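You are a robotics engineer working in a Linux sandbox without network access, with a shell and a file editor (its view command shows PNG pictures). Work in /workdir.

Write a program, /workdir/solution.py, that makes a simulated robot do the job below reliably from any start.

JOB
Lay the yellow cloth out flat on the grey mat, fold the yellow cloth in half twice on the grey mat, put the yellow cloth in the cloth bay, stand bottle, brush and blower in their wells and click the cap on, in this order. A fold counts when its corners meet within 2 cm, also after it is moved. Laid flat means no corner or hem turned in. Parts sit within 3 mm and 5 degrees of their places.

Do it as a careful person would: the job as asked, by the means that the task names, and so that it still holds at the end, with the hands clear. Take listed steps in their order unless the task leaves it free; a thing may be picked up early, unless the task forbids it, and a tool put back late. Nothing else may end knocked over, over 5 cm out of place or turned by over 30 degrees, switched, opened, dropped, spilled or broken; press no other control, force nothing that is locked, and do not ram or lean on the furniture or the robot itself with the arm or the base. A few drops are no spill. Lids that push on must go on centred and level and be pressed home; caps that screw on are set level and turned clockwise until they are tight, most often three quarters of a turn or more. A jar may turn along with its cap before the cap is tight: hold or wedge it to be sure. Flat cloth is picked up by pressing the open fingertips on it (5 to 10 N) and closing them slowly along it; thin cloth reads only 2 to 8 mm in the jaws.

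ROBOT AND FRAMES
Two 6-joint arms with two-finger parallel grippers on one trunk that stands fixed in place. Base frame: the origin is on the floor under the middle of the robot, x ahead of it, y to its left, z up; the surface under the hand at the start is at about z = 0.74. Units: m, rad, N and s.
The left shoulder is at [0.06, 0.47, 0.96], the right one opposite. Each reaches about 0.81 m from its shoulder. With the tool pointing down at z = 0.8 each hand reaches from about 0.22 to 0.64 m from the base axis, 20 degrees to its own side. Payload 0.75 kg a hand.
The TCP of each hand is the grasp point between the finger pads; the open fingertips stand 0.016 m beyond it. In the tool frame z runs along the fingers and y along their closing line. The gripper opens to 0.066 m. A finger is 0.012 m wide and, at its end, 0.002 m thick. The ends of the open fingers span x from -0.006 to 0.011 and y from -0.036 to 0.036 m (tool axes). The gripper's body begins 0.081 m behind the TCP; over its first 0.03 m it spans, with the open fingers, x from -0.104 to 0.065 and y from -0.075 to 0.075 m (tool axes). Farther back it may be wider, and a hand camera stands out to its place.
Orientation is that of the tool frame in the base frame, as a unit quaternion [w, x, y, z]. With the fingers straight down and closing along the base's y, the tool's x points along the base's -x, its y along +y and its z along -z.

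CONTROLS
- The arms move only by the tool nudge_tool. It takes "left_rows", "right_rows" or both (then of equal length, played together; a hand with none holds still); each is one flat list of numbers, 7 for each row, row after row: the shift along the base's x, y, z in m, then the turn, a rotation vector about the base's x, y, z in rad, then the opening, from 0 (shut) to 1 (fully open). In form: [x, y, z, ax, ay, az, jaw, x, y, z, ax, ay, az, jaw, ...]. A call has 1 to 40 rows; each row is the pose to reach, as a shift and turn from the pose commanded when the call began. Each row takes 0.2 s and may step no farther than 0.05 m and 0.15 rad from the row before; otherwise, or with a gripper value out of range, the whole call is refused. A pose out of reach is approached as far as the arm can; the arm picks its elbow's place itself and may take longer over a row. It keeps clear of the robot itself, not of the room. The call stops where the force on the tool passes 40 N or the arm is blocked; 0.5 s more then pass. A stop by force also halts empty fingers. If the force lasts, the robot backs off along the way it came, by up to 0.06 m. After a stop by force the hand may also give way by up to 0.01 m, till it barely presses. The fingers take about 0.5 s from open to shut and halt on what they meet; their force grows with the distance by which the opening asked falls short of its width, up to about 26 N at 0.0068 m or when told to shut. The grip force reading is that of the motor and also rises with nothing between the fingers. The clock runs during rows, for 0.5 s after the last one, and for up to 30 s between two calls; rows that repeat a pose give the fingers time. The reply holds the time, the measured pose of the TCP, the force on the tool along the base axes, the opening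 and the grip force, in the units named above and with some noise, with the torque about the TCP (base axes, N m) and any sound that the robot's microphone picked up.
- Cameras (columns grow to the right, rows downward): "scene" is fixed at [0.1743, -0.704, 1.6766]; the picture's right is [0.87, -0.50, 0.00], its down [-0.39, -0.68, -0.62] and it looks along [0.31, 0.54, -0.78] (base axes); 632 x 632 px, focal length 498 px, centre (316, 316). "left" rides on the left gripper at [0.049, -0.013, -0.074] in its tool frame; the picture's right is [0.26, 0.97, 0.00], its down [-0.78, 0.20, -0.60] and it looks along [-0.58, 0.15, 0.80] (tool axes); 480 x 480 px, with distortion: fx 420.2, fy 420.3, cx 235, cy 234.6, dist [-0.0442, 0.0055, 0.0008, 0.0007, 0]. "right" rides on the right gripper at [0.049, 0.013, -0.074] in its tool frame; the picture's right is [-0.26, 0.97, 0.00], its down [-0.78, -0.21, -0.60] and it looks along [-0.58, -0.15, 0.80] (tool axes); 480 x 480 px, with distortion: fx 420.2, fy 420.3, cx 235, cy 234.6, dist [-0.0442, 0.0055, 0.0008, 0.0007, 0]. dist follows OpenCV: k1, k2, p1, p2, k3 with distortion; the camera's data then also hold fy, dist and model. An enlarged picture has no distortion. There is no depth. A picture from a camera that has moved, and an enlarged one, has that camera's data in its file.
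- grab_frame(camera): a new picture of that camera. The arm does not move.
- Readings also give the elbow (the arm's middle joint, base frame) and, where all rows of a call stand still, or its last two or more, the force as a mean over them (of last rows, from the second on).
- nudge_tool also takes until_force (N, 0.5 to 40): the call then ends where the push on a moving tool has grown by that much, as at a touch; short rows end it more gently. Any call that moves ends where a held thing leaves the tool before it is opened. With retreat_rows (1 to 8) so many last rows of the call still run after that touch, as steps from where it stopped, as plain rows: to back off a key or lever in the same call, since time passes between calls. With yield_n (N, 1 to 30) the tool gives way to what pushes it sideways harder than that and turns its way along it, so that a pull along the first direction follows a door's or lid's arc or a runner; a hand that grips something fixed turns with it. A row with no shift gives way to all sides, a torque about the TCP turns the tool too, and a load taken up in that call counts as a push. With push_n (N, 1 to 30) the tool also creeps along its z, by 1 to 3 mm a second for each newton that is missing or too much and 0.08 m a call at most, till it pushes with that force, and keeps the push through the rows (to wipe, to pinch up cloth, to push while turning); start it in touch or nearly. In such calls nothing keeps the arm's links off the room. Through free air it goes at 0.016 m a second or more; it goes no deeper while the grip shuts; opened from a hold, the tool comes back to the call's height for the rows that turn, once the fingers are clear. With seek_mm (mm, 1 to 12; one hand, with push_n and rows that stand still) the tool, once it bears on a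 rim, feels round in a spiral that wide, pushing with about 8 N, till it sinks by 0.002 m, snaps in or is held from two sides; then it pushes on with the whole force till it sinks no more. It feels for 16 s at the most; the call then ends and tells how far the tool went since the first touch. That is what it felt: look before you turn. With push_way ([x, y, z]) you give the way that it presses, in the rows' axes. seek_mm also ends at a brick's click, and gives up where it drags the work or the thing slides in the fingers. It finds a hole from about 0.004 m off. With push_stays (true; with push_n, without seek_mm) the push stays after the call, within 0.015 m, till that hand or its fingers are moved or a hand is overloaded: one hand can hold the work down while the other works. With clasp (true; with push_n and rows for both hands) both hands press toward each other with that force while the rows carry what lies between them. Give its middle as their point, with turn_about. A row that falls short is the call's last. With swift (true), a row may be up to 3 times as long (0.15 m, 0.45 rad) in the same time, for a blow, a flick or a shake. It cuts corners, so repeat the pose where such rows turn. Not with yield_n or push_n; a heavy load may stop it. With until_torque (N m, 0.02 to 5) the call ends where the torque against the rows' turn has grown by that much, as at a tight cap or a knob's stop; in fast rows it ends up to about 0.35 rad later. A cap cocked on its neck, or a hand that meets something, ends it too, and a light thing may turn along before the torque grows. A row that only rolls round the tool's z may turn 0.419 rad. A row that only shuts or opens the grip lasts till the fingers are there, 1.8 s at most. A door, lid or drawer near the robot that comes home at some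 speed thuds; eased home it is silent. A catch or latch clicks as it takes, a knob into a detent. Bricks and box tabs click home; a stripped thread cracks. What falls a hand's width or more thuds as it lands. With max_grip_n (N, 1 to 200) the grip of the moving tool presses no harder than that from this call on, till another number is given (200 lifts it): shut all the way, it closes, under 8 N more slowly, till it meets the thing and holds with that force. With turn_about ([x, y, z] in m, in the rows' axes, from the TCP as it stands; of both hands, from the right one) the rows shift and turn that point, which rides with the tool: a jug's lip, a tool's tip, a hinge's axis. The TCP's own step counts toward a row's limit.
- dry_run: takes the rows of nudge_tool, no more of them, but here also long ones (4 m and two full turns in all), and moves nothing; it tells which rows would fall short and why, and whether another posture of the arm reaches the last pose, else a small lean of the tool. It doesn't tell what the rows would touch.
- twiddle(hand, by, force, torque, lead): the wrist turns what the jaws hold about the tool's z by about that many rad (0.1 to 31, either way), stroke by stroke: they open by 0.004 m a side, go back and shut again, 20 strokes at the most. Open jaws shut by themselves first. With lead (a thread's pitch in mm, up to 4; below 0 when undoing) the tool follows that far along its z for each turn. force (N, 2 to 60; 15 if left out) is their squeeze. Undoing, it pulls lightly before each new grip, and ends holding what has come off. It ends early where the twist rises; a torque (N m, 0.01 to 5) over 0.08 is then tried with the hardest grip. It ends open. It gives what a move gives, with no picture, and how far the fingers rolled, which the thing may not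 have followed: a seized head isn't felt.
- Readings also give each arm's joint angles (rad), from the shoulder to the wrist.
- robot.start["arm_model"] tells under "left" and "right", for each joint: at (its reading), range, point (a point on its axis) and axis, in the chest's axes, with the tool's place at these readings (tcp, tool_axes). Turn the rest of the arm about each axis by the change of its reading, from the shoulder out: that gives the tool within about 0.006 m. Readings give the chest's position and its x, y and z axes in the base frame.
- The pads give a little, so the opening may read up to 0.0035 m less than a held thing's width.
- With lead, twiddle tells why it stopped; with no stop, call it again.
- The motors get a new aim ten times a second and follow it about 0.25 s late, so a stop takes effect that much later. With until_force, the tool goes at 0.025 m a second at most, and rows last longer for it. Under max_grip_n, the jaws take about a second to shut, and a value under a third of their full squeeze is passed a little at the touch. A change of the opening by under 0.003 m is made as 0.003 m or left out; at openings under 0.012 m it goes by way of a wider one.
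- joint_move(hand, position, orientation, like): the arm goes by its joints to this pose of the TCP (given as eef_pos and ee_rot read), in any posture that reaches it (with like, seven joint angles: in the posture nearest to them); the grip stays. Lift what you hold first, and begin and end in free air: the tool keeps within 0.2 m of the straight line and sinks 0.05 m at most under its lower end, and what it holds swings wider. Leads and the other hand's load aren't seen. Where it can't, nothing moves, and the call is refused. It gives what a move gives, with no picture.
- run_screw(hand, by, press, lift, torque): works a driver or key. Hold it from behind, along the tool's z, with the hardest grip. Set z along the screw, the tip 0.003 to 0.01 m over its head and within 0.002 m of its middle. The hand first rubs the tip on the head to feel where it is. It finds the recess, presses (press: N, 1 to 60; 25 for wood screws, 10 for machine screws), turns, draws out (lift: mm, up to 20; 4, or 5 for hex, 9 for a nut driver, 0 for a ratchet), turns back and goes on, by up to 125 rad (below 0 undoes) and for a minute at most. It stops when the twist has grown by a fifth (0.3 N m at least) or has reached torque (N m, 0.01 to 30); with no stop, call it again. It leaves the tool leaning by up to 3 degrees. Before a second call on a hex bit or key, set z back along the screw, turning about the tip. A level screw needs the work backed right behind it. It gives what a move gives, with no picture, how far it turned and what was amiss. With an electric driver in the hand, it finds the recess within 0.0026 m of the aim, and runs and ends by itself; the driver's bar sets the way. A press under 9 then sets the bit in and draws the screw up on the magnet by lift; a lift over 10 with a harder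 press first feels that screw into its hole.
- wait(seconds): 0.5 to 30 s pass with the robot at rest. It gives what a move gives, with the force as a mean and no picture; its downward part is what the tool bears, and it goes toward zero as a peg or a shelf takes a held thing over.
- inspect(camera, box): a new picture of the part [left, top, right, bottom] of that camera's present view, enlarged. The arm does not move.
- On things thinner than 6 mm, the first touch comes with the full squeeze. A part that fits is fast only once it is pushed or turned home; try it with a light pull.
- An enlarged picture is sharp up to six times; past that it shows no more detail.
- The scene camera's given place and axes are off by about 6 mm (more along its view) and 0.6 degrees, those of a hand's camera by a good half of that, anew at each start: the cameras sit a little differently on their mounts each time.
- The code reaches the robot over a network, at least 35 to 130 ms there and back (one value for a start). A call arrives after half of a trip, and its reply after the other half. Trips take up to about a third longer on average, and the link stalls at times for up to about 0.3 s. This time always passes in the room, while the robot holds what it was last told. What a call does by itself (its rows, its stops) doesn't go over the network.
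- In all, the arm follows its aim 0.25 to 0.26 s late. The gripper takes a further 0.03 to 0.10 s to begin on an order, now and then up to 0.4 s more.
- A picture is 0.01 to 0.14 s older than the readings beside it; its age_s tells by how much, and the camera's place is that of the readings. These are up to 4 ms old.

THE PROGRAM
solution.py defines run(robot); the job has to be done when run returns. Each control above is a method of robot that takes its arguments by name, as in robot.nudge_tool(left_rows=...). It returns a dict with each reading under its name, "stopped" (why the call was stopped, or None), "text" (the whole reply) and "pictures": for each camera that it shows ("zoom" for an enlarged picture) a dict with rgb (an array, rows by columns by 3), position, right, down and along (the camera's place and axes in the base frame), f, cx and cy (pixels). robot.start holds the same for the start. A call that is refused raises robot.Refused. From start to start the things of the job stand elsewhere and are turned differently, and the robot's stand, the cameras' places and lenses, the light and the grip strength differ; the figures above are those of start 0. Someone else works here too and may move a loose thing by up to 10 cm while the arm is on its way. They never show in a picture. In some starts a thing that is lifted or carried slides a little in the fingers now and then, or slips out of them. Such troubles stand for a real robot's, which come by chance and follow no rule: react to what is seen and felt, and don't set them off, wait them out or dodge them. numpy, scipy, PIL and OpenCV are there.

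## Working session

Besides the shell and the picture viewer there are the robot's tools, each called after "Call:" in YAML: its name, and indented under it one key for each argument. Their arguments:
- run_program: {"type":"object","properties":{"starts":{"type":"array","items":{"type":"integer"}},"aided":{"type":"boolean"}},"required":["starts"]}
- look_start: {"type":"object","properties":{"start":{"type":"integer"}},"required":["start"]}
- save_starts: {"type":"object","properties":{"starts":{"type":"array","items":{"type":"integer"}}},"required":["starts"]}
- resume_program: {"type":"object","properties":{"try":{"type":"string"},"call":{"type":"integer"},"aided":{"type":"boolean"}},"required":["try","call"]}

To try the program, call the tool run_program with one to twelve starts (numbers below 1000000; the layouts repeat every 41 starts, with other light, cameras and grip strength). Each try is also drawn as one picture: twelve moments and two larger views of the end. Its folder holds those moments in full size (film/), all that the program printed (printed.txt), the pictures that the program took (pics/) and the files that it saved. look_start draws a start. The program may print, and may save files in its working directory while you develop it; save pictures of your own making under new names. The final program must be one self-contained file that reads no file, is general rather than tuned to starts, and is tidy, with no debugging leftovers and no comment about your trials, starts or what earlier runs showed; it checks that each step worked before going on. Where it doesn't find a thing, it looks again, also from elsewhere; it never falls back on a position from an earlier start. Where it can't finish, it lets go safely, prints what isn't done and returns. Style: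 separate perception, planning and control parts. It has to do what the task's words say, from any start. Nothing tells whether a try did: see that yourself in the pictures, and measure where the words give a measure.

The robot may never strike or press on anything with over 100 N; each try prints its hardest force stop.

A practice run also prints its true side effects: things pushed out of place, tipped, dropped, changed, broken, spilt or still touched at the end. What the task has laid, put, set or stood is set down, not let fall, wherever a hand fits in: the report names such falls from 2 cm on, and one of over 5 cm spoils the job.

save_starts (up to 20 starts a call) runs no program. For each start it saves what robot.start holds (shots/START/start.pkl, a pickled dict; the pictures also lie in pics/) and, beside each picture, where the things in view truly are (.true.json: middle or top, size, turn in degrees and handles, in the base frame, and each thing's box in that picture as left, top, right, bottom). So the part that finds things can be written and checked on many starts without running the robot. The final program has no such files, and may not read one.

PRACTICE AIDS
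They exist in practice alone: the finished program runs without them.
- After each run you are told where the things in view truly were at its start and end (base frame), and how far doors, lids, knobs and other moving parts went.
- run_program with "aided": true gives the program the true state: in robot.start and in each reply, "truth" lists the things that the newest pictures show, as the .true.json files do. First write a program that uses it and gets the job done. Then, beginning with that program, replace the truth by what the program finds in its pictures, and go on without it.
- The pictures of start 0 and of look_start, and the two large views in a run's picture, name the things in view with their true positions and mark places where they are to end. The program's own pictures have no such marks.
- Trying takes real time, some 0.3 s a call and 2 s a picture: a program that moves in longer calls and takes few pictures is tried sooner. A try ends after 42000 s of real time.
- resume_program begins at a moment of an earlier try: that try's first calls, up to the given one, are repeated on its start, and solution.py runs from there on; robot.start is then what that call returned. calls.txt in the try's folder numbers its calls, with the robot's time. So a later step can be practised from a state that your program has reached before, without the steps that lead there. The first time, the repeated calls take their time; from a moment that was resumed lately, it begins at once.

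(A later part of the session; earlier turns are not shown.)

```bash
cd /workdir; cat src/o_parts.py src/p_survey.py src/l_plan_parts.py
```

```text
# ======================================================================================================
# Control: the parts
# ======================================================================================================
class PartWork:
    """Finds the parts, moves them out of the cloth's way, and seats them; all with the right hand."""
    SQUEEZE = {"bottle": 16, "brush": 14, "blower": 7, "cap": 14}
    # Where a missing part is looked for: x and y in the case's frame, and the swing of the view.
    SEARCH = [(-0.13, -0.12, -0.9), (-0.13, 0.1, 0.9), (-0.14, 0.0, 0.0), (0.05, 0.0, 0.0), (0.0, 0.25, 0.3), (0.0, -0.22, -0.3),
              (0.2, 0.0, 0.0), (-0.1, 0.4, 0.5)]

    def __init__(self, rig, views):
        self.rig, self.room, self.calibration = rig, rig.room, rig.calibration
        self.held = None  # the pose of the part in the hand, in the tool's frame
        self.seated = []
        self.heard_before = 0  # how many sounds had been heard before a part was last taken
        self.overview = [Sight(view, self.calibration) for view in views if view.camera == "right"][:4]
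        for name in ("blower", "bottle", "brush", "cap"):
            part = locate_part(name, self.overview, self.room)
            if part is not None:
                self.room.parts[name] = part
                for sight in self.overview:
                    sight.hide(part)

    # ------------------------------------------------------------------------------------------ looking
    def sights(self, views, name):
        return [Sight(view, self.calibration, [part for part in self.room.parts.values() if part.name != name]) for view in views]

    def look_at(self, name, target, distance, **how):
        return self.sights(self.rig.sight({"right": target}, distance, **how), name)

    def search(self, name):
        """Look for a part where it last was, then all round the case."""
        last = self.room.parts.get(name)
        looks = [(self.calibration.case([x, y, TABLE]), swing) for x, y, swing in self.SEARCH]
        for target, swing in ([] if last is None else [(at_height(last.middle, TABLE), 0.0)]) + looks:
            sights = self.look_at(name, target, 0.34, swing=swing, tilt=-0.2)
            part = locate_part(name, sights, self.room) if sights else None
            if part is not None:
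                self.room.parts[name] = part
                return part
        self.room.parts.pop(name, None)
        raise Failed(f"the {name} is not to be seen")

    def examine(self, name):
        """The part as a close look shows it; the cap's open end is told from its darkness."""
        part = self.room.parts.get(name) or self.search(name)
        for _ in range(3):
            swings = [0.0]
            if name == "cap" and part.lying:
                swings = [wrap(bearing(way * part.axis) - bearing(part.middle - SHOULDER["right"])) for way in (1, -1)]
            sights = [sight for swing in swings for sight in
                      self.look_at(name, part.middle, 0.2, swing=np.clip(swing, -2.5, 2.5), tilt=0.15 if len(swings) > 1 else -0.2)]
            seen = locate_part(name, sights, self.room, part) if sights else part
            if seen is not None and (norm(seen.middle - part.middle) < 0.03 or name != "cap"):
                self.room.parts[name] = right_way_round(sights, seen, self.room.case) if name == "cap" else seen
                return self.room.parts[name]
            part = self.room.parts[name] = seen or self.search(name)
        raise Failed(f"the {name} does not stay in its place")

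    # ------------------------------------------------------------------------------------------- moving
    def go_over(self, pose, **options):
        self.rig.travel({"right": self.rig.arm("right").joints(pose)}, hold=1, **options)

    def holds(self, part):
        give = 0.014 if part.name == "blower" else 0.004
        return 2 * part.radii[1] - give < self.rig.opening["right"] < 2 * part.radii[1] + 0.003

    def pick(self, grip):
        """Look once more from over the part, take it and lift it."""
        rig, name = self.rig, grip.part.name
        self.go_over(grip.backed(grip.pose), jaws={"right": grip.opening / JAW_SPAN})
        part = follow_part(self.sights([rig.learn("right")], name), grip.part)
        if part is None:
            raise Failed(f"the {name} is no longer there")
        self.room.parts[name], grip = part, grip.on(part)
        rig.settle({"right": grip.backed(grip.pose)}, 0.003, 1)
        near = grip.pose.shifted(-0.004 * grip.pose.r[:, 2])
        stopped = rig.glide({"right": [near]}, 0.07)
        if stopped or rig.tool("right").gap(near)[0] > 0.007:
            rig.glide({"right": [grip.backed(grip.pose)]}, 0.07)
            raise Failed(f"something is in the way of the fingers at the {name}")
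        rig.settle({"right": grip.pose}, 0.001, 2)
        rig.grip({"right": 0.0}, 1, max_grip_n=self.SQUEEZE[name])
        tool = rig.tool("right")
        held = tool.inv() @ part.pose
        planned = grip.pose.inv() @ part.pose
        self.held = Pose([held.p[0], 0.0, held.p[2]], planned.r)
        if not self.holds(part):
            self.let_go(grip)
            raise Failed(f"the grip missed the {name}")
        del self.room.parts[name]
        self.look_in_hand(part, False)
        rig.load["right"] = np.column_stack([self.held(part.hull()), np.zeros(len(part.hull()))])
        rig.glide({"right": [tool.shifted((BAY_FLOOR + CARRY - part.bottom) * UP)]}, 0.08)

    def look_in_hand(self, part, lifted=True):
        """Measure how the part sits in the fingers and, over the wells, where the case is."""
        if not self.holds(part):
            raise Failed(f"the {part.name} has slipped out")
        tool = self.rig.tool("right")
        part, (sight,) = Part(part.name, tool @ self.held), self.sights([self.rig.look("right")], part.name)
        if self.room.pushed_case and norm(self.room.case.inv()(part.middle)[:2] - [0.128, 0]) < 0.08:
            sight.hide(part)
            self.room.pushed_case = follow_case(sight, self.room.case) or self.room.case
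        self.held = tool.inv() @ held_part(sight, part, tool, lifted).pose

    def let_go(self, grip):
        rig = self.rig
        self.room.parts[grip.part.name] = Part(grip.part.name, rig.tool("right") @ self.held)
        self.held = rig.load["right"] = None
        rig.grip({"right": grip.opening / JAW_SPAN}, 2, max_grip_n=200)
        rig.withdraw(["right"], grip.reach)

    def move(self, part, places):
        """Take a part to the first of the places that the arm can; a seat is felt into."""
        rig = self.rig
        plan = plan_move(self.room, rig.joints, part, places)
        if plan is None:
            return None
        grip, place, pose = plan
        self.pick(grip)
        try:
            self.go_over(aligned(pose, self.held, place).shifted(CARRY * UP), speed=0.15)
            self.look_in_hand(part)
            rig.glide({"right": [aligned(pose, self.held, place).shifted(LIFT * UP)]}, 0.08)
            self.look_in_hand(part)
            self.lower(place, pose)
        except Failed:
            self.set_aside(grip)
            raise
        self.let_go(grip)
        return place

    def lower(self, place, pose):
        rig = self.rig
        if place.bottom > BOARD_TOP + 0.002:
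            return self.sink(place.name, pose)
        pose = aligned(pose, self.held, place)
        rig.glide({"right": [pose.shifted(0.006 * UP)]}, 0.06)
        rig.settle({"right": pose.shifted(0.004 * UP)}, 0.002, 1)
        rig.glide({"right": [pose.shifted(-0.002 * UP)]}, 0.025)

    def sink(self, name, pose):
        """Lower the held part into its well, or the cap over the nozzle; where it lands on the rim, look and try again."""
        rig, rim = self.rig, RIM_HEIGHTS[name]
        for x, y in 0.0015 * np.array([(0, 0), (0, 0), (1, 0), (-1, 0), (0, 1), (0, -1)]):
            seat = seat_of(self.room, name)
            pose = aligned(pose, self.held, seat).shifted([x, y, 0])
            rig.glide({"right": [pose.shifted((rim + 0.007) * UP)]}, 0.04)
            rig.settle({"right": pose.shifted((rim + 0.004) * UP)}, 0.0006, 3)
            rig.glide({"right": [pose.shifted((rim - 0.009) * UP)]}, 0.02)
            if rig.tool("right").p[2] < pose.p[2] + rim - 0.005:
                rig.glide({"right": [pose.shifted(-0.002 * UP)]}, 0.03)
                self.look_in_hand(seat)
                if (rig.tool("right") @ self.held).p[2] < seat.pose.p[2] + 0.009:
                    return
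            rig.glide({"right": [aligned(pose, self.held, seat).shifted(LIFT * UP)]}, 0.04)
            self.look_in_hand(seat)
        raise Failed(f"the {name} does not go in")

    def set_aside(self, grip):
        """After a failure: set what is still in the fingers down at a bare place, and let go."""
        rig, part = self.rig, grip.part
        if rig.opening["right"] > 0.003:
            tool = rig.tool("right")
            now = Part(part.name, tool @ self.held)
            rig.glide({"right": [tool.shifted(max(0.002, BAY_FLOOR + CARRY - now.bottom) * UP)]}, 0.06)
            yaws = (None,) if abs(now.axis[2]) > 0.7 else (bearing(now.axis),)
            poses = [aligned(tool, self.held, place) for place in parking_places(self.room, part, self.overview, yaws)]
            pose = next((pose for pose in poses if grip.cost(self.room, pose, rig.joints) is not None), grip.pose)
            self.go_over(pose.shifted(CARRY * UP), speed=0.15)
            rig.glide({"right": [pose.shifted(-0.002 * UP)]}, 0.05)
            self.let_go(grip)
        else:
            self.held = rig.load["right"] = None
            rig.grip({"right": 1.0}, 1, max_grip_n=200)

    # --------------------------------------------------------------------------------------------- steps
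    def park(self, part):
        """Stand a part at a bare place; if no grip allows that, lay it down so that one will."""
        yaws = tuple(bearing(self.calibration.case.r[:, 0]) + np.array([0.5, -0.5, 0.25, -0.25, 0.0]) * np.pi)
        if not (self.move(part, parking_places(self.room, part, self.overview)[:8])
                or self.move(part, parking_places(self.room, part, self.overview, yaws)[:20])):
            raise Failed(f"the {part.name} is out of reach")

    def clear_the_way(self):
        for name in PROFILES:
            for _ in range(5):
                try:
                    if not in_the_way(self.room, self.room.parts.get(name) or self.search(name)):
                        break
                    part = self.examine(name)
                    if in_the_way(self.room, part):
                        self.park(part)
                except Failed as trouble:
                    print("clearing the way:", trouble)

    def press_cap(self, turn, push):
        """Press on the cap with the shut fingertips. Gives whether it was heard to snap home."""
        rig, top = self.rig, seat_of(self.room, "cap").pose([0, 0, PROFILES["cap"][-1][0]])
        pose = Pose(top - turn @ TIP, turn)
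        if rig.tool("right").gap(pose)[0] > 0.05:
            self.go_over(pose.shifted(0.04 * UP), jaws={"right": 0.0})
        else:
            rig.glide({"right": [pose.shifted(0.03 * UP)]}, 0.08)
        rig.glide({"right": [pose.shifted(0.02 * UP)]}, 0.04, jaws={"right": 0.0}, hold=2)
        rig.settle({"right": pose.shifted(0.012 * UP)}, 0.001, 3)
        rig.glide({"right": [pose.shifted(0.001 * UP)]}, 0.02)
        if rig.tool("right").p[2] > pose.p[2] + 0.0055:  # it sits cocked, and a light touch may right it
            push = 6
        rig.grip({"right": 0.0}, 12, push_n=push, push_way=[0, 0, -1])
        rig.send({"right": [(height * UP, LEVEL, 0.0) for height in np.linspace(0.012, 0.03 + push / 1000, 5)]})
        return any("snap" in sound for sound in rig.sounds[self.heard_before:])

    def click_cap(self):
        """Press the cap until it snaps. Gives whether it is then seen on the bottle."""
        turn = self.rig.tool("right").r
        for push in (25, 30, 30, 30):
            snapped = self.press_cap(turn, push)
            if not self.sits("cap", 0.004 if snapped else 0.012):
                return False
            if snapped:
                return True
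        print("the cap was not heard to click")
        return self.sits("cap")

    def sits(self, name, within=0.004):
        """Whether a look shows the part home in its seat."""
        seat = seat_of(self.room, name)
        sights = self.look_at(name, seat.middle, 0.2, tilt=0.25)
        case = sights and follow_case(sights[0], self.room.case, 0.008)
        if case:
            self.room.pushed_case = case
        else:
            self.find_case()
        seat = seat_of(self.room, name)
        seen = fit_edges(sights, seat, SEATED_PLAY) if sights and match(sights, seat) > 0.3 else None
        return seen is not None and norm(seen.middle - seat.middle) < within

    def find_case(self):
        """Measure where the case is now; the parts in its wells go with it."""
        room = self.room
        last = room.pushed_case = room.case
        for distance, y, swing in ((0.3, 0.0, 0.0), (0.4, 0.0, -0.4), (0.4, 0.12, 0.0), (0.4, -0.12, 0.0)):
            for sight in self.look_at(None, last([0.128, y, CASE_TOP]), distance, tilt=0.0, swing=swing):
                case = locate_case(sight, last) or follow_case(sight, last, 0.01)
                if case:
                    room.pushed_case = case
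                    room.parts.update({name: seat_of(room, name) for name in self.seated})
                    return
        raise Failed("the case is not to be seen")

    def seat(self, name):
        """Bring a part to its seat, by way of standing it up if need be."""
        troubled = False
        for _ in range(8):
            try:
                if troubled:
                    self.find_case()
                part = self.examine(name)
                if not part.upright:
                    self.park(part)
                    continue
                self.heard_before = len(self.rig.sounds)
                if not self.move(part, [seat_of(self.room, name)]):
                    raise Failed(f"the {name} is out of reach")
                if self.click_cap() if name == "cap" else self.sits(name):
                    self.seated.append(name)
                    return
            except Failed as trouble:
                print(f"seating the {name}:", trouble)
                troubled = True
        raise Failed(f"the {name} is not in its place")
# ======================================================================================================
# Control: the first look round
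# ======================================================================================================
# Looks as (x, y of the target, distance, swing, tilt, roll): the right hand's in the case's frame, the left's in the mat's.
SURVEY = [{"right": (-0.13, 0.0, 0.42, 0.0, -0.35, 0.0), "left": (0.0, 0.12, 0.42, 0.0, -0.3, 0.0)},
          {"right": (-0.12, -0.13, 0.38, -0.8, -0.15, 0.0)},
          {"right": (-0.12, 0.13, 0.38, 0.7, -0.15, 0.0), "left": (0.0, 0.1, 0.33, 0.5, 0.2, -0.5)},
          {"right": (0.05, 0.0, 0.3, -0.7, 0.0, -0.3), "left": (-0.05, 0.1, 0.3, -0.5, 0.1, 0.6)},
          {"right": (0.0, 0.3, 0.3, 0.3, 0.2, -0.6), "left": (0.0, 0.2, 0.4, -0.2, -0.2, -0.3)}]


def survey(rig):
    """Find the mat, the case and the leaflet, and calibrate both arms. Gives the pictures taken."""
    views = [rig.view(camera, picture) for camera, picture in rig.robot.start["pictures"].items()]
    arms = {hand: rig.arm(hand) for hand in HANDS}
    places = find_fixtures(views, arms)
    for facing in (0.0, 0.6, -0.6):
        if places is None:
            rig.follow({hand: joint_path(rig.joints[hand], arms[hand].joints(Pose([0.36, -0.3 * SIDE[hand], 1.1], tool_turn(facing))))
                        for hand in HANDS}, hold=1)
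            views += [rig.look(camera) for camera in ("scene",) + HANDS]
            places = find_fixtures(views, arms)
    if places is None:
        raise Failed("the mat and the case are not to be seen")
    calibration = rig.calibration = Calibration(*places)
    room = rig.room = Room(calibration)
    for view in sorted(views, key=lambda view: view.camera != "scene"):
        if view.camera in HANDS:
            calibration.add_fingers(view)
        calibration.add(view)
    frames = {"right": "case", "left": "mat"}
    for looks in SURVEY:
        goals = {}
        for hand, (x, y, distance, *how) in looks.items():
            target = calibration.fixtures[frames[hand]]([x, y, TABLE])
            goal = plan_view(room, hand, target, distance, {**rig.joints, **goals} if goals else None, *how)
            goals.update({} if goal is None else {hand: goal})
        views += rig.look_from(goals)
    leaflet = find_leaflet(views, calibration)
    if leaflet is not None:
        room.leaflet, room.leaflet_half = leaflet, LEAFLET_HALF + 0.02
    for x, roll in ((0.33, 0.0), (0.5, 2.7)):  # the postures of the second fold
        holds = {hand: Hold([x, -0.07 - 0.13 * SIDE[hand], 0.93], -SIDE[hand] * roll, 0.75 * SIDE[hand] * LEFTWARD) for hand in HANDS}
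        goals = {hand: room.admits(hand, hold.pose, JAW_SPAN, 0.03) for hand, hold in holds.items()}
        views += rig.look_from({hand: goal for hand, goal in goals.items() if goal is not None})
    for view in views:
        view.pose = calibration.camera_pose(view)
    calibration.grey = mat_grey(views, calibration)
    return views
# ======================================================================================================
# Planning: moving the parts
# ======================================================================================================
# How far from its foot a part is gripped: from straight over its top, and from the side.
GRIP_HEIGHTS = {"bottle": (0.034, 0.042), "brush": (0.03, 0.036), "blower": (0.03, 0.03), "cap": (0.008, 0.015)}
# How far over its seat a part meets the rim of its well, and the cap the bottle's collar.
RIM_HEIGHTS = {"bottle": 0.024, "brush": 0.024, "blower": 0.024, "cap": 0.012}
LIFT = 0.038  # from where a part is let down
CARRY = 0.072  # how high it travels: clear of the case even if it slides down in the fingers
SPINS = np.arange(0, 2 * np.pi, np.pi / 12)


class Grip:
    """The right hand's fingers on both sides of a part. They point to its foot, but for `pitch` from the direction `side`."""

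    def __init__(self, part, side, pitch, flip=1):
        along, across = -np.cos(pitch) * part.axis - np.sin(pitch) * side, flip * np.cross(part.axis, side)
        turn = np.column_stack([np.cross(across, along), across, along])
        self.part, self.side, self.pitch, self.flip = part, side, pitch, flip
        self.opening = 2 * part.radius + 0.016
        point = part.pose([0, 0, GRIP_HEIGHTS[part.name][pitch > 0]])
        room_below = point[2] - part.bottom - 0.0015 - np.abs(turn[2, :2]) @ [0.0055, self.opening / 2]
        self.depth = min(0.018, room_below / -along[2]) if pitch > 0 else 0.0  # of the fingertips beyond the part's axis
        self.pose = Pose(point + self.depth * along - turn @ TIP, turn)
        self.reach = 0.055 if pitch > 0 else part.length - GRIP_HEIGHTS[part.name][0] + 0.015  # from where it is approached

    def backed(self, pose):
        return pose.shifted(-self.reach * pose.r[:, 2])

    def on(self, part):
        """The same grip on the part as it is now seen."""
        return Grip(part, unit(self.side - (self.side @ part.axis) * part.axis), self.pitch, self.flip)

    def cost(self, room, pose, joints):
        """How awkward it is to take hold or to let go with the tool there; None if it cannot be done."""
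        skip = (self.part.name,)
        q = room.admits("right", pose, self.opening, 0.002, joints, skip=skip)
        if q is None or any(room.admits("right", other, self.opening, 0.003, joints, skip=skip) is None
                            for other in (self.backed(pose), pose.towards(self.backed(pose), 0.5), pose.shifted(CARRY * UP))):
            return None
        tight = max(0, 1 - room.clearance("right", q, self.opening, skip) / 0.012)
        return 2 * tight + 0.15 * abs(q[3]) + 0.1 * abs(q[5]) + 2 * max(0, abs(q[5]) - 2.3, abs(q[3]) - 2.0) + 2 * max(0, 0.6 - q[4])


def grips_on(part, attitude):
    """The grips with which a part can be brought to stand ("up") or to lie ("down")."""
    if part.upright:
        return [Grip(part, heading(spin), 0.0) for spin in SPINS]
    if part.lying:
        sides = [rot_exp(roll * part.axis) @ unit(UP - part.axis[2] * part.axis) for roll in (0, 0.15, -0.15, 0.3, -0.3)]
        pitches = (0.8, 0.65, 0.95) if attitude == "up" else (1.57, 1.3, 1.85, 2.1)
        return [grip for how in product(sides, pitches, (1, -1)) for grip in [Grip(part, *how)] if grip.depth > 0.005]
    return [Grip(part, heading(spin), 2.35, flip) for spin in SPINS[::2] for flip in (1, -1)] if attitude == "down" else []


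def aligned(tool, held, place):
    """The tool's pose, turned as little as can be, that brings a part held at `held` (tool frame) to a place."""
    now = tool @ held
    swing = np.cross(now.r[:, 2], place.axis)
    turn = rot_exp(unit(swing) * np.arctan2(norm(swing), now.r[:, 2] @ place.axis)) @ now.r
    return Pose(place.pose.p, turn) @ held.inv()


def plan_move(room, joints, part, places):
    """The best grip, and the place (the first that will do) with the tool's pose there; or None."""
    grips = grips_on(part, "up" if places[0].upright else "down") if places else []
    grips = [(cost + abs(grip.pitch - grips[0].pitch) + 4 * abs(grip.pose.r[2, 1]), grip)
             for grip in grips for cost in [grip.cost(room, grip.pose, joints)] if cost is not None]
    for place in places:
        options = []
        for cost, grip in sorted(grips, key=lambda option: option[0])[:1 if part.upright else 3]:
            for side in map(heading, SPINS) if place.upright else [UP]:
                turn = Grip(place, side, grip.pitch, grip.flip).pose.r
                pose = Pose(place.pose.p - turn @ grip.pose.inv()(part.pose.p), turn)
                more = grip.cost(room, pose, joints)
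                if more is not None:
                    options.append((cost + more + 0.1 * grip.pose.gap(pose)[1], grip, place, pose))
        if options:
            return min(options, key=lambda option: option[0])[1:]
    return None


def in_the_way(room, part):
    """Whether a part is where the cloth, or a hand that holds it, has to go."""
    points = part.pose(part.hull())
    margin = 0.08 if points[:, 2].max() > TABLE + 0.05 else 0.015
    return bool(box_distance(room.calibration.mat.inv()(points), (-MAT_HALF, MAT_HALF) * 2, 1.0).min() < margin
                or box_distance(room.case.inv()(points), (-0.1, 0.16, -0.1, 0.2), 1.0).min() < 0)


def parking_places(room, part, sights, yaws=(None,)):
    """Bare places beside the case for a part to stand at, or to lie at with these bearings; the best first."""
    case, options = room.case, []
    spots = [(-0.143, y) for y in np.arange(-0.105, 0.05, 0.015)] if yaws == (None,) else []
    for x, y in spots + list(product(np.arange(-0.16, 0.0, 0.025), (-0.175, -0.2, -0.225))):
        for yaw in yaws:
            place = Part.resting(part.name, case, case([x, y, 0]), yaw)
            points = place.pose(place.hull())
            gap = min([other.distance(points).min() for other in room.parts.values() if other.name != part.name] + [0.05])
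            on_board = place.bottom > TABLE + 0.004
            ground = at_height(np.vstack([points, circle(*place.middle[:2], 0.025, 0, 12)[:0 if on_board else 12]]), place.bottom)
            if (gap > 0.02 and not in_the_way(room, place) and is_bare(sights, ground)
                    and (on_board or box_distance(case.inv()(points), BOARD_BOX, 1.0).min() > 0.008)):
                options.append((0.3 * norm(place.middle - part.middle) - 3 * gap + max(0, x + 0.11) + 2 * max(0, 0.3 - place.middle[0]), place))
    return [place for _, place in sorted(options, key=lambda option: option[0])]


def seat_of(room, name):
    """The part as it sits when the job is done."""
    x, y, _ = WELLS["bottle" if name == "cap" else name]
    return Part(name, Pose(room.case([x, y, BAY_FLOOR + (CAP_SEAT if name == "cap" else 0)]), np.eye(3)))
```

```bash
cd /workdir; cat src/k_plan.py; cat dev/devrun.py dev/runner.py dev/t_reach.py dev/sub.py
```

```text
# ======================================================================================================
# Planning: the room and paths through it
# ======================================================================================================
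ARM_GAP = 0.03
LEAST_WRIST_BEND = 0.3  # nearer to straight, the wrist would have to spin
LEVEL = np.zeros(3)
AHEAD, LEFTWARD = heading(0), heading(np.pi / 2)


def finger_points(opening):
    """Points on the edges of both fingers, in the tool frame."""
    tip = np.array([[-0.001, 0, 0.0155], [0.010, 0, 0.0155], [0.010, 0.003, 0.0155], [-0.001, 0.003, 0.0155]])
    root = np.array([[-0.022, 0.005, -0.046], [0.022, 0.005, -0.046], [0.022, 0.027, -0.046], [-0.022, 0.027, -0.046]])
    edges = np.linspace(tip, root, 7)
    points = np.vstack([edges.reshape(-1, 3), (edges[:, 2] + edges[:, 3]) / 2]) + [0, opening / 2, 0]
    return np.vstack([points, points * [1, -1, 1]])


class Room:
    """What the arms must keep clear of: the table, the platform, the case, the leaflet and the loose parts."""

    def __init__(self, calibration):
        self.calibration = calibration
        self.parts, self.bay_filled = {}, False
        self.pushed_case = None  # the case's frame, once it has been touched
        self.leaflet, self.leaflet_half = calibration.mat @ Pose([MAT_HALF - 0.075, 0, 0], np.eye(3)), 0.36

    @property
    def case(self):
        return self.pushed_case or self.calibration.case

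    def on_table(self, point):
        """Whether a point is over the part of the table that the job's things can be on."""
        x, y, _ = self.calibration.case.inv()(point)
        before_leaflet = self.leaflet.inv()(point)[0] < 0 or abs(self.leaflet.inv()(point)[1]) > self.leaflet_half
        return bool(-0.225 < x < 0.32 and -0.36 < y < 0.8 and before_leaflet)

    def distance(self, points, skip=()):
        """How far points are from all but the table."""
        in_case, (x, y, z) = self.case.inv()(points), self.leaflet.inv()(points).T
        before = (z - TABLE) * np.sin(LEAFLET_LEAN) - x * np.cos(LEAFLET_LEAN)
        gaps = [np.maximum(before, np.maximum(z - LEAFLET_TOP, np.abs(y) - self.leaflet_half))]
        if "case" not in skip:
            to_wall = BAY_HALF - np.abs(in_case[:, :2]).max(1)
            outside = np.minimum(box_distance(in_case, CASE_BOX, CASE_TOP), box_distance(in_case, BOARD_BOX, BOARD_TOP))
            gaps.append(np.where((to_wall > 0) & (not self.bay_filled), np.hypot(to_wall, np.maximum(z - CASE_TOP, 0)), outside))
        gaps += [part.distance(points) for name, part in self.parts.items() if name not in skip]
        return np.min(gaps, 0)

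    def clearance(self, hand, q, opening=JAW_SPAN, skip=(), load=None):
        """The arm's least gap to the room; its fingers may touch the table. `load`: balls in the tool frame."""
        arm = self.calibration.arm[hand]
        tool = arm.tool(q)
        centres, radii = (column[FINGER_BALLS:-10] for column in robot_balls(arm, q))
        gaps = [np.minimum(self.distance(centres, skip), centres[:, 2] - TABLE) - radii,
                box_distance(centres, (-1, PLATFORM_FRONT - 0.03, -1, 1), PLATFORM_TOP) - radii,
                self.distance(tool(finger_points(opening)), skip)]
        if load is not None:
            gaps.append(self.distance(tool(load[:, :3]), skip) - load[:, 3])
        return min(gap.min() for gap in gaps)

    def arms_apart(self, joints):
        (a, a_radii), (b, b_radii) = (robot_balls(self.calibration.arm[hand], joints[hand]) for hand in HANDS)
        return (norm(a[:, None] - b[None]) - a_radii[:, None] - b_radii[None]).min()

    def admits(self, hand, pose, opening, margin=0.01, joints=None, **options):
        """The joint readings for a pose that is well within reach and clear, also of the other arm's `joints`."""
        arm = self.calibration.arm[hand]
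        q = arm.joints(pose)
        farther = pose.shifted(0.016 * unit(at_height(pose.p - SHOULDER[hand], 0)))
        if q is None or q[4] < LEAST_WRIST_BEND or arm.joints(farther) is None:
            return None
        if joints is not None and self.arms_apart({**joints, hand: q}) < ARM_GAP:
            return None
        return q if self.clearance(hand, q, opening, **options) >= margin else None


def straight_path(arm, q, poses, counts=None):
    """Joint readings that take the tool from q along straight lines through the poses, or None."""
    path, last = [q], arm.tool(q)
    for k, pose in enumerate(poses):
        count = counts[k] if counts else steps_between(last, pose)
        for t in np.arange(1, count + 1) / count:
            q = arm.joints(last.towards(pose, t), path[-1])
            if q is None or np.abs(q - path[-1]).max() > 0.6:
                return None
            path.append(q)
        last = pose


def steps_between(a, b):
    shift, turn = a.gap(b)
    return int(max(shift / 0.015, turn / 0.06)) + 1


def joint_path(q, goal):
    return np.linspace(q, goal, int(np.abs(goal - q).max() / 0.04) + 2)


def stretch_paths(paths):
    """Resample the hands' paths to one length."""
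    count = max(len(path) for path in paths.values())
    return {hand: resample(path, np.linspace(0, len(path) - 1, count)) for hand, path in paths.items()}


def resample(path, places):
    return np.column_stack([np.interp(places, np.arange(len(path)), column) for column in np.transpose(path)])


def free_paths(room, hand, q, goal, opening, load=None):
    """Paths from q to the goal's joints that keep clear of the room, the shortest first."""
    arm = room.calibration.arm[hand]
    ends = [room.clearance(hand, end, opening, load=load) for end in (q, goal)]
    low = min(arm.tool(end).p[2] for end in (q, goal))
    for height in (0.0, 0.87, 0.93, 1.0, 1.07, 1.14):
        legs = []
        for end in (q, goal):
            pose = arm.tool(end)
            inward = unit(at_height(SHOULDER[hand] - pose.p, 0)) * max(0, height - pose.p[2])
            options = (straight_path(arm, end, [Pose(at_height(pose.p + share * inward, max(pose.p[2], height)), pose.r)])
                       for share in (0, 0.3, 0.7))
            legs.append(next((leg for leg in options if leg is not None), None))
        if legs[0] is None or legs[1] is None:
            continue
        across = joint_path(legs[0][-1], legs[1][-1])
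        tight = [(legs[0], min(ends[0], 0.02) - 0.004), (across, min(*ends, 0.035) - 0.003),
                 (legs[1], min(ends[1], 0.02) - 0.004)]
        if (all(room.clearance(hand, step, opening, load=load) >= margin for leg, margin in tight for step in leg)
                and all(arm.tool(step).p[2] >= max(min(low, 0.9) - 0.01, 0.83) for step in across)):
            yield np.vstack([legs[0], across[1:], legs[1][-2::-1]])


def looking_pose(hand, target, turn, distance):
    """The tool pose with this turn whose camera has the target in the free middle of its picture."""
    mount = CAMERA_MOUNT[hand]
    sight = turn @ mount.r @ unit([-0.03 * SIDE[hand], -0.14, 1])
    return Pose(target - distance * sight - turn @ mount.p, turn)


def plan_view(room, hand, target, distance, joints=None, swing=0.0, tilt=-0.3, roll=0.0, load=None):
    """Joint readings from which the hand's camera sees the target, as nearly as asked as the arm can; or None."""
    options = sorted(((abs(more) + 0.6 * abs(turn) + 5 * nearer, more, turn, nearer) for nearer in (0, 0.06, 0.12)
                      for more in (0, -0.15, 0.15, 0.3, 0.45, 0.6, 0.8, 1.0) for turn in (0, 0.4, -0.4, 0.9, -0.9)))
    for _, more, turn, nearer in options:
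        facing = bearing(target - SHOULDER[hand]) + swing + turn
        pose = looking_pose(hand, target, tool_turn(facing, tilt + more, roll), max(distance - nearer, 0.17))
        q = room.admits(hand, pose, JAW_SPAN, 0.035, joints, load=load)
        if q is not None and pose.p[2] > TABLE + 0.06:
            return q
    return None


def resting_joints(room, hand):
    return room.calibration.arm[hand].joints(Pose([0.36, -0.42 * SIDE[hand], 1.07], tool_turn(0.0)))
"""logging harness around src"""
import sys,time,traceback; sys.path.insert(0,'/workdir/dev')
from exp import *
import lib
class Log:
    def __init__(s,robot):
        s.robot=robot; s.truth={}; s.L=[]; s.t0=time.time(); s.f=open('log.txt','w'); s.g=open('trace.txt','w'); s.clock=0; s.n=0; s.stage='start'; s.rig=None; s.events=[]
        s.note(robot.start)
        for n in ('nudge_tool','wait','grab_frame','inspect'):
            def wrapf(f):
                def g(**k):
                    r=f(**k); s.n+=1; s.note(r); s.trace(k,r); return r
                return g
            setattr(robot,n,wrapf(getattr(robot,n)))
        look=Rig.look
        def look2(rig,cam,box=None):
            v=look(rig,cam,box); s.L.append(dict(v=v,stage=s.stage,n=s.n,clock=s.clock,truth=dict(s.truth))); return v
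        Rig.look=look2
    def note(s,r):
        s.clock=r.get('clock',s.clock)
        for t in r.get('truth') or []: s.truth[t['name']]=t
        if r.get('stopped'): s.p('STOP',r['stopped'])
        for k in r:
            if 'sound' in k or 'hear' in k: s.p('SOUND',k,r[k])
        if any(x in r.get('text','') for x in ('click','thud','sound','heard')): s.p('TEXT',[l for l in r['text'].split('\n') if any(x in l for x in ('click','thud','sound','heard'))],[k for k in r if not k.startswith(('left','right'))])
    def trace(s,k,r):
        if 'left_wrist_force' in r: print(s.n,'%.1f'%s.clock,{a:(len(b)//7 if a.endswith('rows') else b) for a,b in k.items()},*[(h[0],r3(r[h+'_eef_pos']),[round(x) for x in r[h+'_wrist_force']],r[h+'_opening']) for h in HANDS],r.get('stopped') or '',file=s.g,flush=True)
    def p(s,*a): print('[%d %.0f]'%(s.n,s.clock),' '.join(map(str,a)).replace('np.float64','').replace('np.True_','True').replace('np.False_','False'),file=s.f,flush=True)
    def P(s,*a): s.p(*a); print('[%.0f]'%s.clock,*a)
    def mine(s,p): return s.rig.calibration.case(np.array(p)-np.r_[s.bay,0])
    def cloth(s):
        t=s.truth['yellow cloth']; return s.mine(t['own_corners']),t['lies_open']
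    def wrap(s,cls,name,after=None,before=None):
        f=getattr(cls,name)
        def g(self,*a,**k):
            if before: before(self,*a,**k)
            try: r=f(self,*a,**k)
            except Exception as e: s.p(name,'raised',repr(e)); raise
            if after: after(self,r,*a,**k)
            return r
        setattr(cls,name,g)
    def zoom(s,c,r=.3):
        v=s.scene; px=v.project(c); h=min(r*v.focal[0]/norm(c-v.pose.p),315); px=np.clip(px,h,631-h)
        return s.rig.look('scene',[px[0]-h,px[1]-h,px[0]+h,px[1]+h])
    def save(s):
        out=[]
        for e in s.L:
            d=e['v'].__dict__.copy(); d['pose']=(d['pose'].p,d['pose'].r); d['read']=(d['read'].p,d['read'].r); d['rgb']=cv2.imencode('.png',d['rgb'])[1].tobytes()
            out.append({**{k:v for k,v in e.items() if k!='v'},'view':d})
        cal=s.rig.calibration; lf=s.rig.room.leaflet
        pickle.dump(dict(L=out,cal=(cal.rough,cal.errors,cal.covariance),bay=getattr(s,'bay',None),events=s.events,leaflet=(lf.p,lf.r)),open('dev.pkl','wb'))
        print('real',round(time.time()-s.t0))
def load_dev(run):
    D=pickle.load(open(f'/workdir/runs/{run}/dev.pkl','rb'))
    cal=Calibration(D['cal'][0][:3],D['cal'][0][3:]); cal.adopt(D['cal'][1]); cal.covariance=D['cal'][2]; D['cal']=cal
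    for e in D['L']:
        v=View.__new__(View); v.__dict__.update(e['view']); v.pose=Pose(*v.pose); v.read=Pose(*v.read); v.rgb=cv2.imdecode(np.frombuffer(v.rgb,np.uint8),1); e['v']=v
    D['mine']=lambda p: cal.case(np.array(p)-np.r_[D['bay'],0])
    return D
def dev_start(d,rig,parts=True):
    d.rig=rig; d.bay=np.array(d.truth['cloth bay']['top'][:2]); d.views=views=survey(rig); cal=rig.calibration
    d.scene=[v for v in views if v.camera=='scene'][0]; lf=rig.room.leaflet
    d.p('doubt',[round(cal.doubt(h,cal.mat([0,.1*-SIDE[h],.78]))*1000,1) for h in HANDS],len(views),len(cal.sightings),'leaflet',r3(cal.mat.inv()(lf.p)),round(np.degrees(bearing(lf.r[:,0]))))
    if parts: true_parts(d)
def true_shape(C):
    """side lengths, skew in degrees, heights"""
    K=C[np.argsort([bearing(c-C.mean(0)) for c in C])]; D=norm((K[:2]-K[2:])[:,:2])
    return 'sides',r3(norm((K-np.roll(K,-1,0))[:,:2])),'skew %.1f'%np.degrees((D[0]-D[1])/CLOTH_SIDE/2**.5),'z',r3(K[:,2]-TABLE),'at',r3(C.mean(0)[:2])
def watch_cloth(d):
    def state(): C,o=d.cloth(); return r3(C),o
    def held(w): 
        C=d.cloth()[0]; return {h[0]:(int(norm(C-w.rig.tip(h)).argmin()),r3(norm(C-w.rig.tip(h)).min()),r3(w.rig.tip(h)),w.rig.opening[h]) for h in w.held}
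    d.held=held
    def after_outline(w,o,*a,**k):
        C,op=d.cloth(); d.events.append(dict(kind='outline',stage=d.stage,n=d.n,points=o.points,known=o.known,centre=o.centre,area=o.area,C=C,open=op,tips=[(t.index,t.point,t.out,t.angles) for t in o.tips]))
        if d.stage=='spread' and o.area>.7*CLOTH_SIDE**2: d.p('outline area %.2f'%(o.area/CLOTH_SIDE**2),'open',op,*true_shape(C))
        else: d.p('outline area %.2f'%(o.area/CLOTH_SIDE**2),state(),[(round(t.score,2),int(norm(C-t.point).argmin()),r3(norm((C-t.point)[:,:2]).min())) for t in o.tips if t.score>.2])
        if d.stage!='spread':
            sh=Sheet(o); d.p('   sheet',r3(sh.sides),'ragged',r3(sh.ragged),'blunt',r3(sh.blunt))
    d.wrap(ClothWork,'outline',after_outline)
    d.wrap(Square,'faults',lambda q,r,a:d.p('   square support %.2f skew %.1f'%(q.support,np.degrees(q.skew)),'corners',r3(q.lack[::16]),'faults',{int(k):r3(q.lack[k]) for k in r}))
    d.wrap(ClothWork,'pinch',lambda w,r,*a,**k:d.p('pinched',held(w),state()),lambda w,holds,jaws,*a,**k:d.p('pinch',{h[0]:(r3(x.tip),round(x.facing,2),round(norm(x.lean),2),jaws[h]) for h,x in holds.items()}))
    d.wrap(ClothWork,'carry',lambda w,r,*a,**k:d.p('carried',held(w),state()))
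    d.wrap(ClothWork,'stretch',lambda w,r,*a,**k:d.p('stretched',r3(r),held(w)))
    d.wrap(ClothWork,'release',lambda w,r,*a,**k:d.p('released',state()))
    def laid(w,r,*a,**k): d.p('ACT spread_once',{a:round(float(b),3) for a,b in getattr(w,'v',{}).items()}); w.v={}
    d.wrap(ClothWork,'spread_once',laid)
    d.wrap(ClothWork,'draw',lambda w,r,o,q,m:d.p('ACT draw',r3((m-q.pose.p)[:2])))
    d.wrap(ClothWork,'unskew',lambda w,r,o,q,s:d.p('ACT unskew %.1f'%np.degrees(s)))
    d.wrap(ClothWork,'slip_out',lambda w,r,h,s,rise:(w.rig.look(h),d.p('slipped out',h,state())))
    d.wrap(ClothWork,'stroke',None,lambda w,S:d.p('stroke',{h[0]:(r3(a.tip[:2]),r3(b.tip[:2]),round(norm(a.lean),2)) for h,(a,b) in S.items()}))
    d.wrap(ClothWork,'pinch_edge',lambda w,r,*a,**k:d.p('pinched',held(w),state()),lambda w,*a:d.p('pinch edge',state()))
    d.wrap(ClothWork,'scoop',lambda w,r,h,s,k:(d.p('scooped',h,r3(w.rig.tip(h)),w.rig.opening[h],state()),w.rig.look(h)))
    def hang(rig,r,*a,**k):
        if d.work.held: d.p('hang',held(d.work),state()); d.zoom(np.mean([rig.tip(h) for h in d.work.held],0)-.1*UP,.27)
    d.wrap(Rig,'wait',hang)
def misses(C):
    D=norm(C[:,None]-C[None]); return r3(D[np.triu_indices(4,1)])

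def dev_resume(d,rig,run):
    """take the calibration of an earlier try"""
    d.rig=rig
    if isinstance(run,int): cal=load_cal(run); d.bay=cal.bay; pic=pickle.load(open(f'/workdir/dev/cal_{run}.pkl','rb'))[4]; lf=None
    else: D=load_dev(run); cal=D['cal']; d.bay=D['bay']; lf=Pose(*D['leaflet']); pic=pickle.load(open(f'/workdir/shots/{int(run.split("start")[1])}/start.pkl','rb'))['pictures']['scene']
    rig.calibration=cal; rig.room=Room(cal); d.scene=rig.view('scene',pic)
    for h in HANDS:
        if d.robot.start[h+'_grasp_force']>5: rig.jaw[h]=0.
    if lf is not None: rig.room.leaflet,rig.room.leaflet_half=lf,LEAFLET_HALF+.02
    rig.look('scene'); true_parts(d)
    if not isinstance(run,int): cal.grey=mat_grey([e['v'] for e in D['L'] if e['stage']=='start'][:12],cal)
def watch_parts(d):
    def true(n):
        t=d.truth.get(FULL[n]); 
        return (d.mine(t['centre']),round(t['tilt'],1)) if t else (np.zeros(3),None)
    def err(part): c,tilt=true(part.name); return 'err',(np.round((part.middle-c)*1e4)/10).tolist(),'tilt',tilt,'seen',round(np.degrees(np.arccos(np.clip(part.axis[2],-1,1))),1)
    d.perr=err
    def case_err(w):
        t=d.truth['cloth bay']; c=d.mine(t['top']); return r3((w.room.case.p-c)[:2]),r3((c-w.calibration.case.p)[:2])
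    d.wrap(PartWork,'examine',lambda w,r,n:d.p('examined',n,r3(w.calibration.case.inv()(r.middle)[:2]),*err(r)))
    d.wrap(PartWork,'search',lambda w,r,n:d.P('searched',n,*err(r)))
    d.wrap(PartWork,'pick',lambda w,r,g:d.p('picked',g.part.name,'pitch',g.pitch,'opening',w.rig.opening['right'],w.rig.reply['right_grasp_force'],'held',r3(w.held.p)))
    d.wrap(PartWork,'look_in_hand',lambda w,r,p,lifted=True:d.p('in hand' if lifted else 'gripped','case',case_err(w),(np.round(w.held.p*1e4)/10).tolist(),*err(Part(p.name,w.rig.tool('right')@w.held))))
    d.wrap(PartWork,'let_go',lambda w,r,g:d.p('let go',g.part.name,r3(w.calibration.case.inv()(w.room.parts[g.part.name].pose.p))))
    d.wrap(PartWork,'sits',lambda w,r,n,*a:d.P('sits',n,r,'true',(np.round((true(n)[0]-seat_of(w.room,n).middle)*1e4)/10).tolist(),true(n)[1]))
    d.wrap(PartWork,'find_case',lambda w,r:d.p('case',case_err(w)))
    d.wrap(PartWork,'press_cap'); d.wrap(PartWork,'sink'); d.wrap(PartWork,'set_aside')
import sys; sys.path.insert(0,'/workdir/dev')
from devrun import *
def run(robot):
    seed=seed_of(); name=None
    for f in sorted(glob.glob(f'/workdir/queue/{seed}_*.py')):
        try: os.rename(f,f+'.taken'); name=f; break
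        except OSError: pass
    code=open(name+'.taken').read() if name else open('/workdir/queue/all.py').read()
    open('job.py','w').write(code); print(name,time.strftime('%X'))
    d=Log(robot); rig=Rig(robot); G=dict(globals(),d=d,rig=rig,robot=robot,seed=seed,rng=np.random.default_rng(seed))
    try: exec(compile(open('/workdir/dev/jobs.py').read(),'jobs.py','exec'),G); exec(compile(code,'job.py','exec'),G)
    except Exception as e:
        d.P('ERR',[(f.filename.split("/")[-1],f.lineno) for f in traceback.extract_tb(sys.exc_info()[2])[1:] if 'devrun' not in f.filename],repr(e))
    finally: d.save()
import sys,time,traceback; sys.path.insert(0,'/workdir/dev')
from mock import *
BAYS=[(.473,-.47),(.423,-.42),(.423,-.52),(.473,-.52),(.473,-.42),(.473,-.37)]
LEAF=[(.26,0,0),(.17,.01,6),(.2,.11,-19),(.185,-.1,15)]
def setup(bay,leaf):
    m=Mock(0); rig=m.rig=Rig(m); cal=rig.calibration=Calibration([bay[0]+.012,bay[1]+.35,0],[*bay,0]); room=rig.room=Room(cal); room.pushed_case=cal.case
    room.leaflet,room.leaflet_half=cal.mat@Pose([leaf[0],leaf[1],0],rot_z(np.radians(leaf[2]))),LEAFLET_HALF+.02
    w=ClothWork(rig); w.trail=.45; w.narrow=.024; w.gather=.01; w.beyond=.001; w.wider=-.006; w.high=.014; w.inset=.029; w.depth=.013; w.taut=.01; w.along=0.; w.low=.035
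    return m,rig,room,w
def rect(c,a,b,yaw=0): return c+np.array([[-a,-b,0],[a,-b,0],[a,b,0],[-a,b,0]])/2@rot_z(yaw).T
def attempt(name,f,m,w):
    t,c=m.t,time.process_time()
    try: f(); r='%s %.0f/%.1f'%(name,m.t-t,time.process_time()-c)
    except Failed as e:
        r='**%s: %s @%s**'%(name,e,[x.name for x in traceback.extract_tb(sys.exc_info()[2])[-3:]]); w.held={}; m.held={}; m.q={h:resting_joints(w.room,h) for h in HANDS}; w.rig.read(m.reply())
    return r
if __name__=='__main__':
  for bay in [BAYS[int(k)] for k in sys.argv[1]]:
    for leaf in [LEAF[int(k)] for k in sys.argv[2]]:
        m,rig,room,w=setup(bay,leaf); out=[]; S=CLOTH_SIDE
        def put(P): m.poly=P; w.middle=P.mean(0); return w.outline()
        o=put(rect(cloth_place(room,-1)-.02*AHEAD,S,S,.05)); q=Square(o)
        w.turned=False; out.append(attempt('flip',lambda:w.spread_once(o,q),m,w)); out.append(np.round(w.worn[0][:2],3) if w.worn else None)
        o=put(rect(w.middle+.01*AHEAD,S,S,.02)); q=Square(o); out.append(attempt('lay',lambda:w.spread_once(o,q),m,w))
        o=put(rect(cloth_place(room,-1)-.02*AHEAD,S,S,.05)); q=Square(o); q.lack[::16]=.03
        out.append(attempt('draw+',lambda:w.draw(o,q,draw_goal(room,q,1,.04)),m,w))
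        o=put(rect(cloth_place(room,1),S,S)); q=Square(o); q.lack[::16]=.03
        miss=''
        for sk in (.03,-.03): q.skew=sk; out.append(attempt('un',lambda:w.unskew(o,q,2*sk),m,w))
        rl=w.release; w.release=lambda *a:(out.append([np.round(h.lean[:2],2) for h in w.holds().values()]),rl(*a)); out.append(attempt('f1',lambda:w.fold_first(Sheet(o)),m,w)); w.release=rl
        o=put(rect(strip_place(room)+.07*LEFTWARD,S,STRIP_WIDTH)); out.append(attempt('f2',lambda:w.fold_second(o),m,w))
        o=put(rect(strip_place(room)+.07*LEFTWARD+.078*AHEAD,.155,STRIP_WIDTH)); out.append(attempt('st',lambda:w.stow(Sheet(o)),m,w))
        print(bay,leaf,np.round([cloth_place(room,-1)[0],cloth_place(room,1)[0],strip_place(room)[0]],3),*out,flush=True)
def sub(path, *pairs):
    path=path if path.startswith('/') else '/workdir/'+path
    s=open(path).read()
    for a,b in pairs:
        assert s.count(a)==1,(path,a,s.count(a)); s=s.replace(a,b)
    open(path,'w').write(s)
def cut(path,a,b,new):
    """replace from the start of a up to (not including) b"""
    path=path if path.startswith('/') else '/workdir/'+path; s=open(path).read(); i=s.index(a); j=s.index(b,i) if b else len(s); open(path,'w').write(s[:i]+new+s[j:])
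```

```bash
cd /workdir; grep -h "shorten" runs/051_*/log.txt | cut -c1-170; grep -h "shorten" runs/050_*/log.txt | cut -c1-170 | head; cat dev/seq.py dev/story.py; grep -n "down\|left out\|pulled\| out far\|f2 " runs/051_start29/log.txt | cut -c1-260
```

```text
[177 332] shorten 0.024 0.01 before [-6, -5, 2] [1, 5, 1] moved bottom/top [-3, -7] [-6, -7]
[212 381] shorten 0.03 0.01 before [-4, -4, 7] [1, 3, 2] moved bottom/top [-2, -6] [-4, -6]
[159 287] shorten 0.024 0.014 before [1, -5, 12] [6, 3, 8] moved bottom/top [-2, -11] [-3, -22]
[243 400] shorten 0.03 0.014 before [2, 4, 3] [0, 8, 6] moved bottom/top [-4, -10] [-4, -10]
[195 344] shorten 0.024 0.01 before [-1, 0, 2] [-4, 4, 1] moved bottom/top [-8, -13] [3, 2]
[251 430] shorten 0.03 0.01 before [2, 0, 1] [0, 5, 4] moved bottom/top [-3, -6] [-4, -12]
[205 350] shorten 0.018 0.014 before [2, -4, -1] [1, 5, 3] moved bottom/top [0, 1] [-3, -4]
[210 373] shorten 0.024 0.014 before [-17, -5, 0] [0, 9, 0] moved bottom/top [-7, -17] [-6, -5]
[189 375] shorten 0.03 0.014 before [-9, 13, 0] [-9, 13, 5] moved bottom/top [-4, -13] [-12, -11]
"""python seq.py out RUN from to cols size"""
import sys; sys.path.insert(0,'/workdir/dev')
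from devrun import *
T=[]
for a in sys.argv[4:]:
    run,lo,hi=a.split(':')[:3]; cams=(a.split(':')+['lrs'])[3]; D=load_dev(run.replace('_','_start'))
    T+=[(e['v'].rgb,f"{run} {e['clock']:.0f} {e['v'].camera}") for e in D['L'] if float(lo)<=e['clock']<=float(hi) and e['v'].camera[0] in cams]
montage([t[0] for t in T],sys.argv[1],int(sys.argv[2]),int(sys.argv[3]),[t[1] for t in T]); print(len(T))
import sys,re
for a in sys.argv[1:]:
    run=a.split(':')[0].replace('_','_start'); lo,hi=[float(x) for x in (a.split(':')+['0','9999'])[1:3]] if a.count(':')==2 else (0,9999)
    print('==',a); line=''
    for l in open(f'/workdir/runs/{run}/log.txt'):
        m=re.match(r'\[(\d+) (\d+)\] +(.*)',l)
        if not m or not lo<=float(m[2])<=hi: continue
        t,s=m[2],m[3]
        if s.startswith('pinched'): line+=' pinch '+' '.join('%s%s@%s/%.1f'%(h,c,dd,float(o)*1000) for h,c,dd,o in re.findall(r"'(\w)': \((\d), (\d+), \[.*?\], ([\d.]+)\)",s))
        elif s.startswith('stretched'): line+=' str '+s.split()[1]
        elif s.startswith('outline'):
            m2=re.match(r'outline area ([\d.]+) open ([\d.]+) sides (\[.*?\]) skew (\S+) z (\[.*?\])',s)
            line+=f'\n {t}: A{m2[1]} sk{m2[4]} z{m2[5]}'.replace(', ',',') if m2 else f'\n {t}: A'+s.split()[2]
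        elif s.startswith('square'): line+=' '+re.sub(r'square support ([\d.]+) skew (\S+) corners (\[.*?\]) faults (.*)',r'sup\1 q\2 \3 \4',s).replace(', ',',').replace(': ',':')
        elif s.startswith('true corners'): line+=' T'+str([int(b) for a_,b in re.findall(r'\((-?\d+), (\d+)\)',s)]).replace(' ','')
        elif s.startswith('ACT'): line+=' => '+('lay'+(' FLIP' if "'flip': 1" in s else '' if 'flip' in s else ' (opposite)') if 'spread_once' in s else s[4:].split(' lean')[0])
        elif s.startswith(('spreading','STOP','FAILED')): line+=' !!'+s[:60]
    print(line[1:])
79:[239 402] down far [[-1, 2, 1], [1, -2, 2]] near [[-9, -6, 26], [-18, 0, 28]] near-tip [[12, 11, 14], [3, 17, 16]] [0.0026, 0.002]
81:[245 407] left out far [[-2, 2, 1], [2, -2, 4]] near [[31, -39, 6], [32, -37, 2]] near-tip [[57, -19, -45], [58, -17, -49]] [0.066, 0.002]
82:[247 409] pulled far [[-1, 2, 1], [1, -2, 4]] near [[32, -44, 5], [33, -43, 2]] near-tip [[60, -26, -46], [61, -24, -49]] [0.066, 0.002]
84:[254 417] out far [[-1, 2, 1], [1, -2, 4]] near [[32, -44, 5], [33, -43, 1]] near-tip [[57, -20, -42], [58, -19, -46]] [0.0, 0.0172]
87:[258 425] f2 {'first': [0, 3, 0], 'second': [0, 0, 0], 'back': 24, 'tail': [-24, 19], 'apart': 120, 'goal': [2, -1, 0], 'pull': 7} max 56 near-far [32, -43, 1] sheet [157, 209, 166, 157] 22 [1, 13, 29, 2] 258
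```

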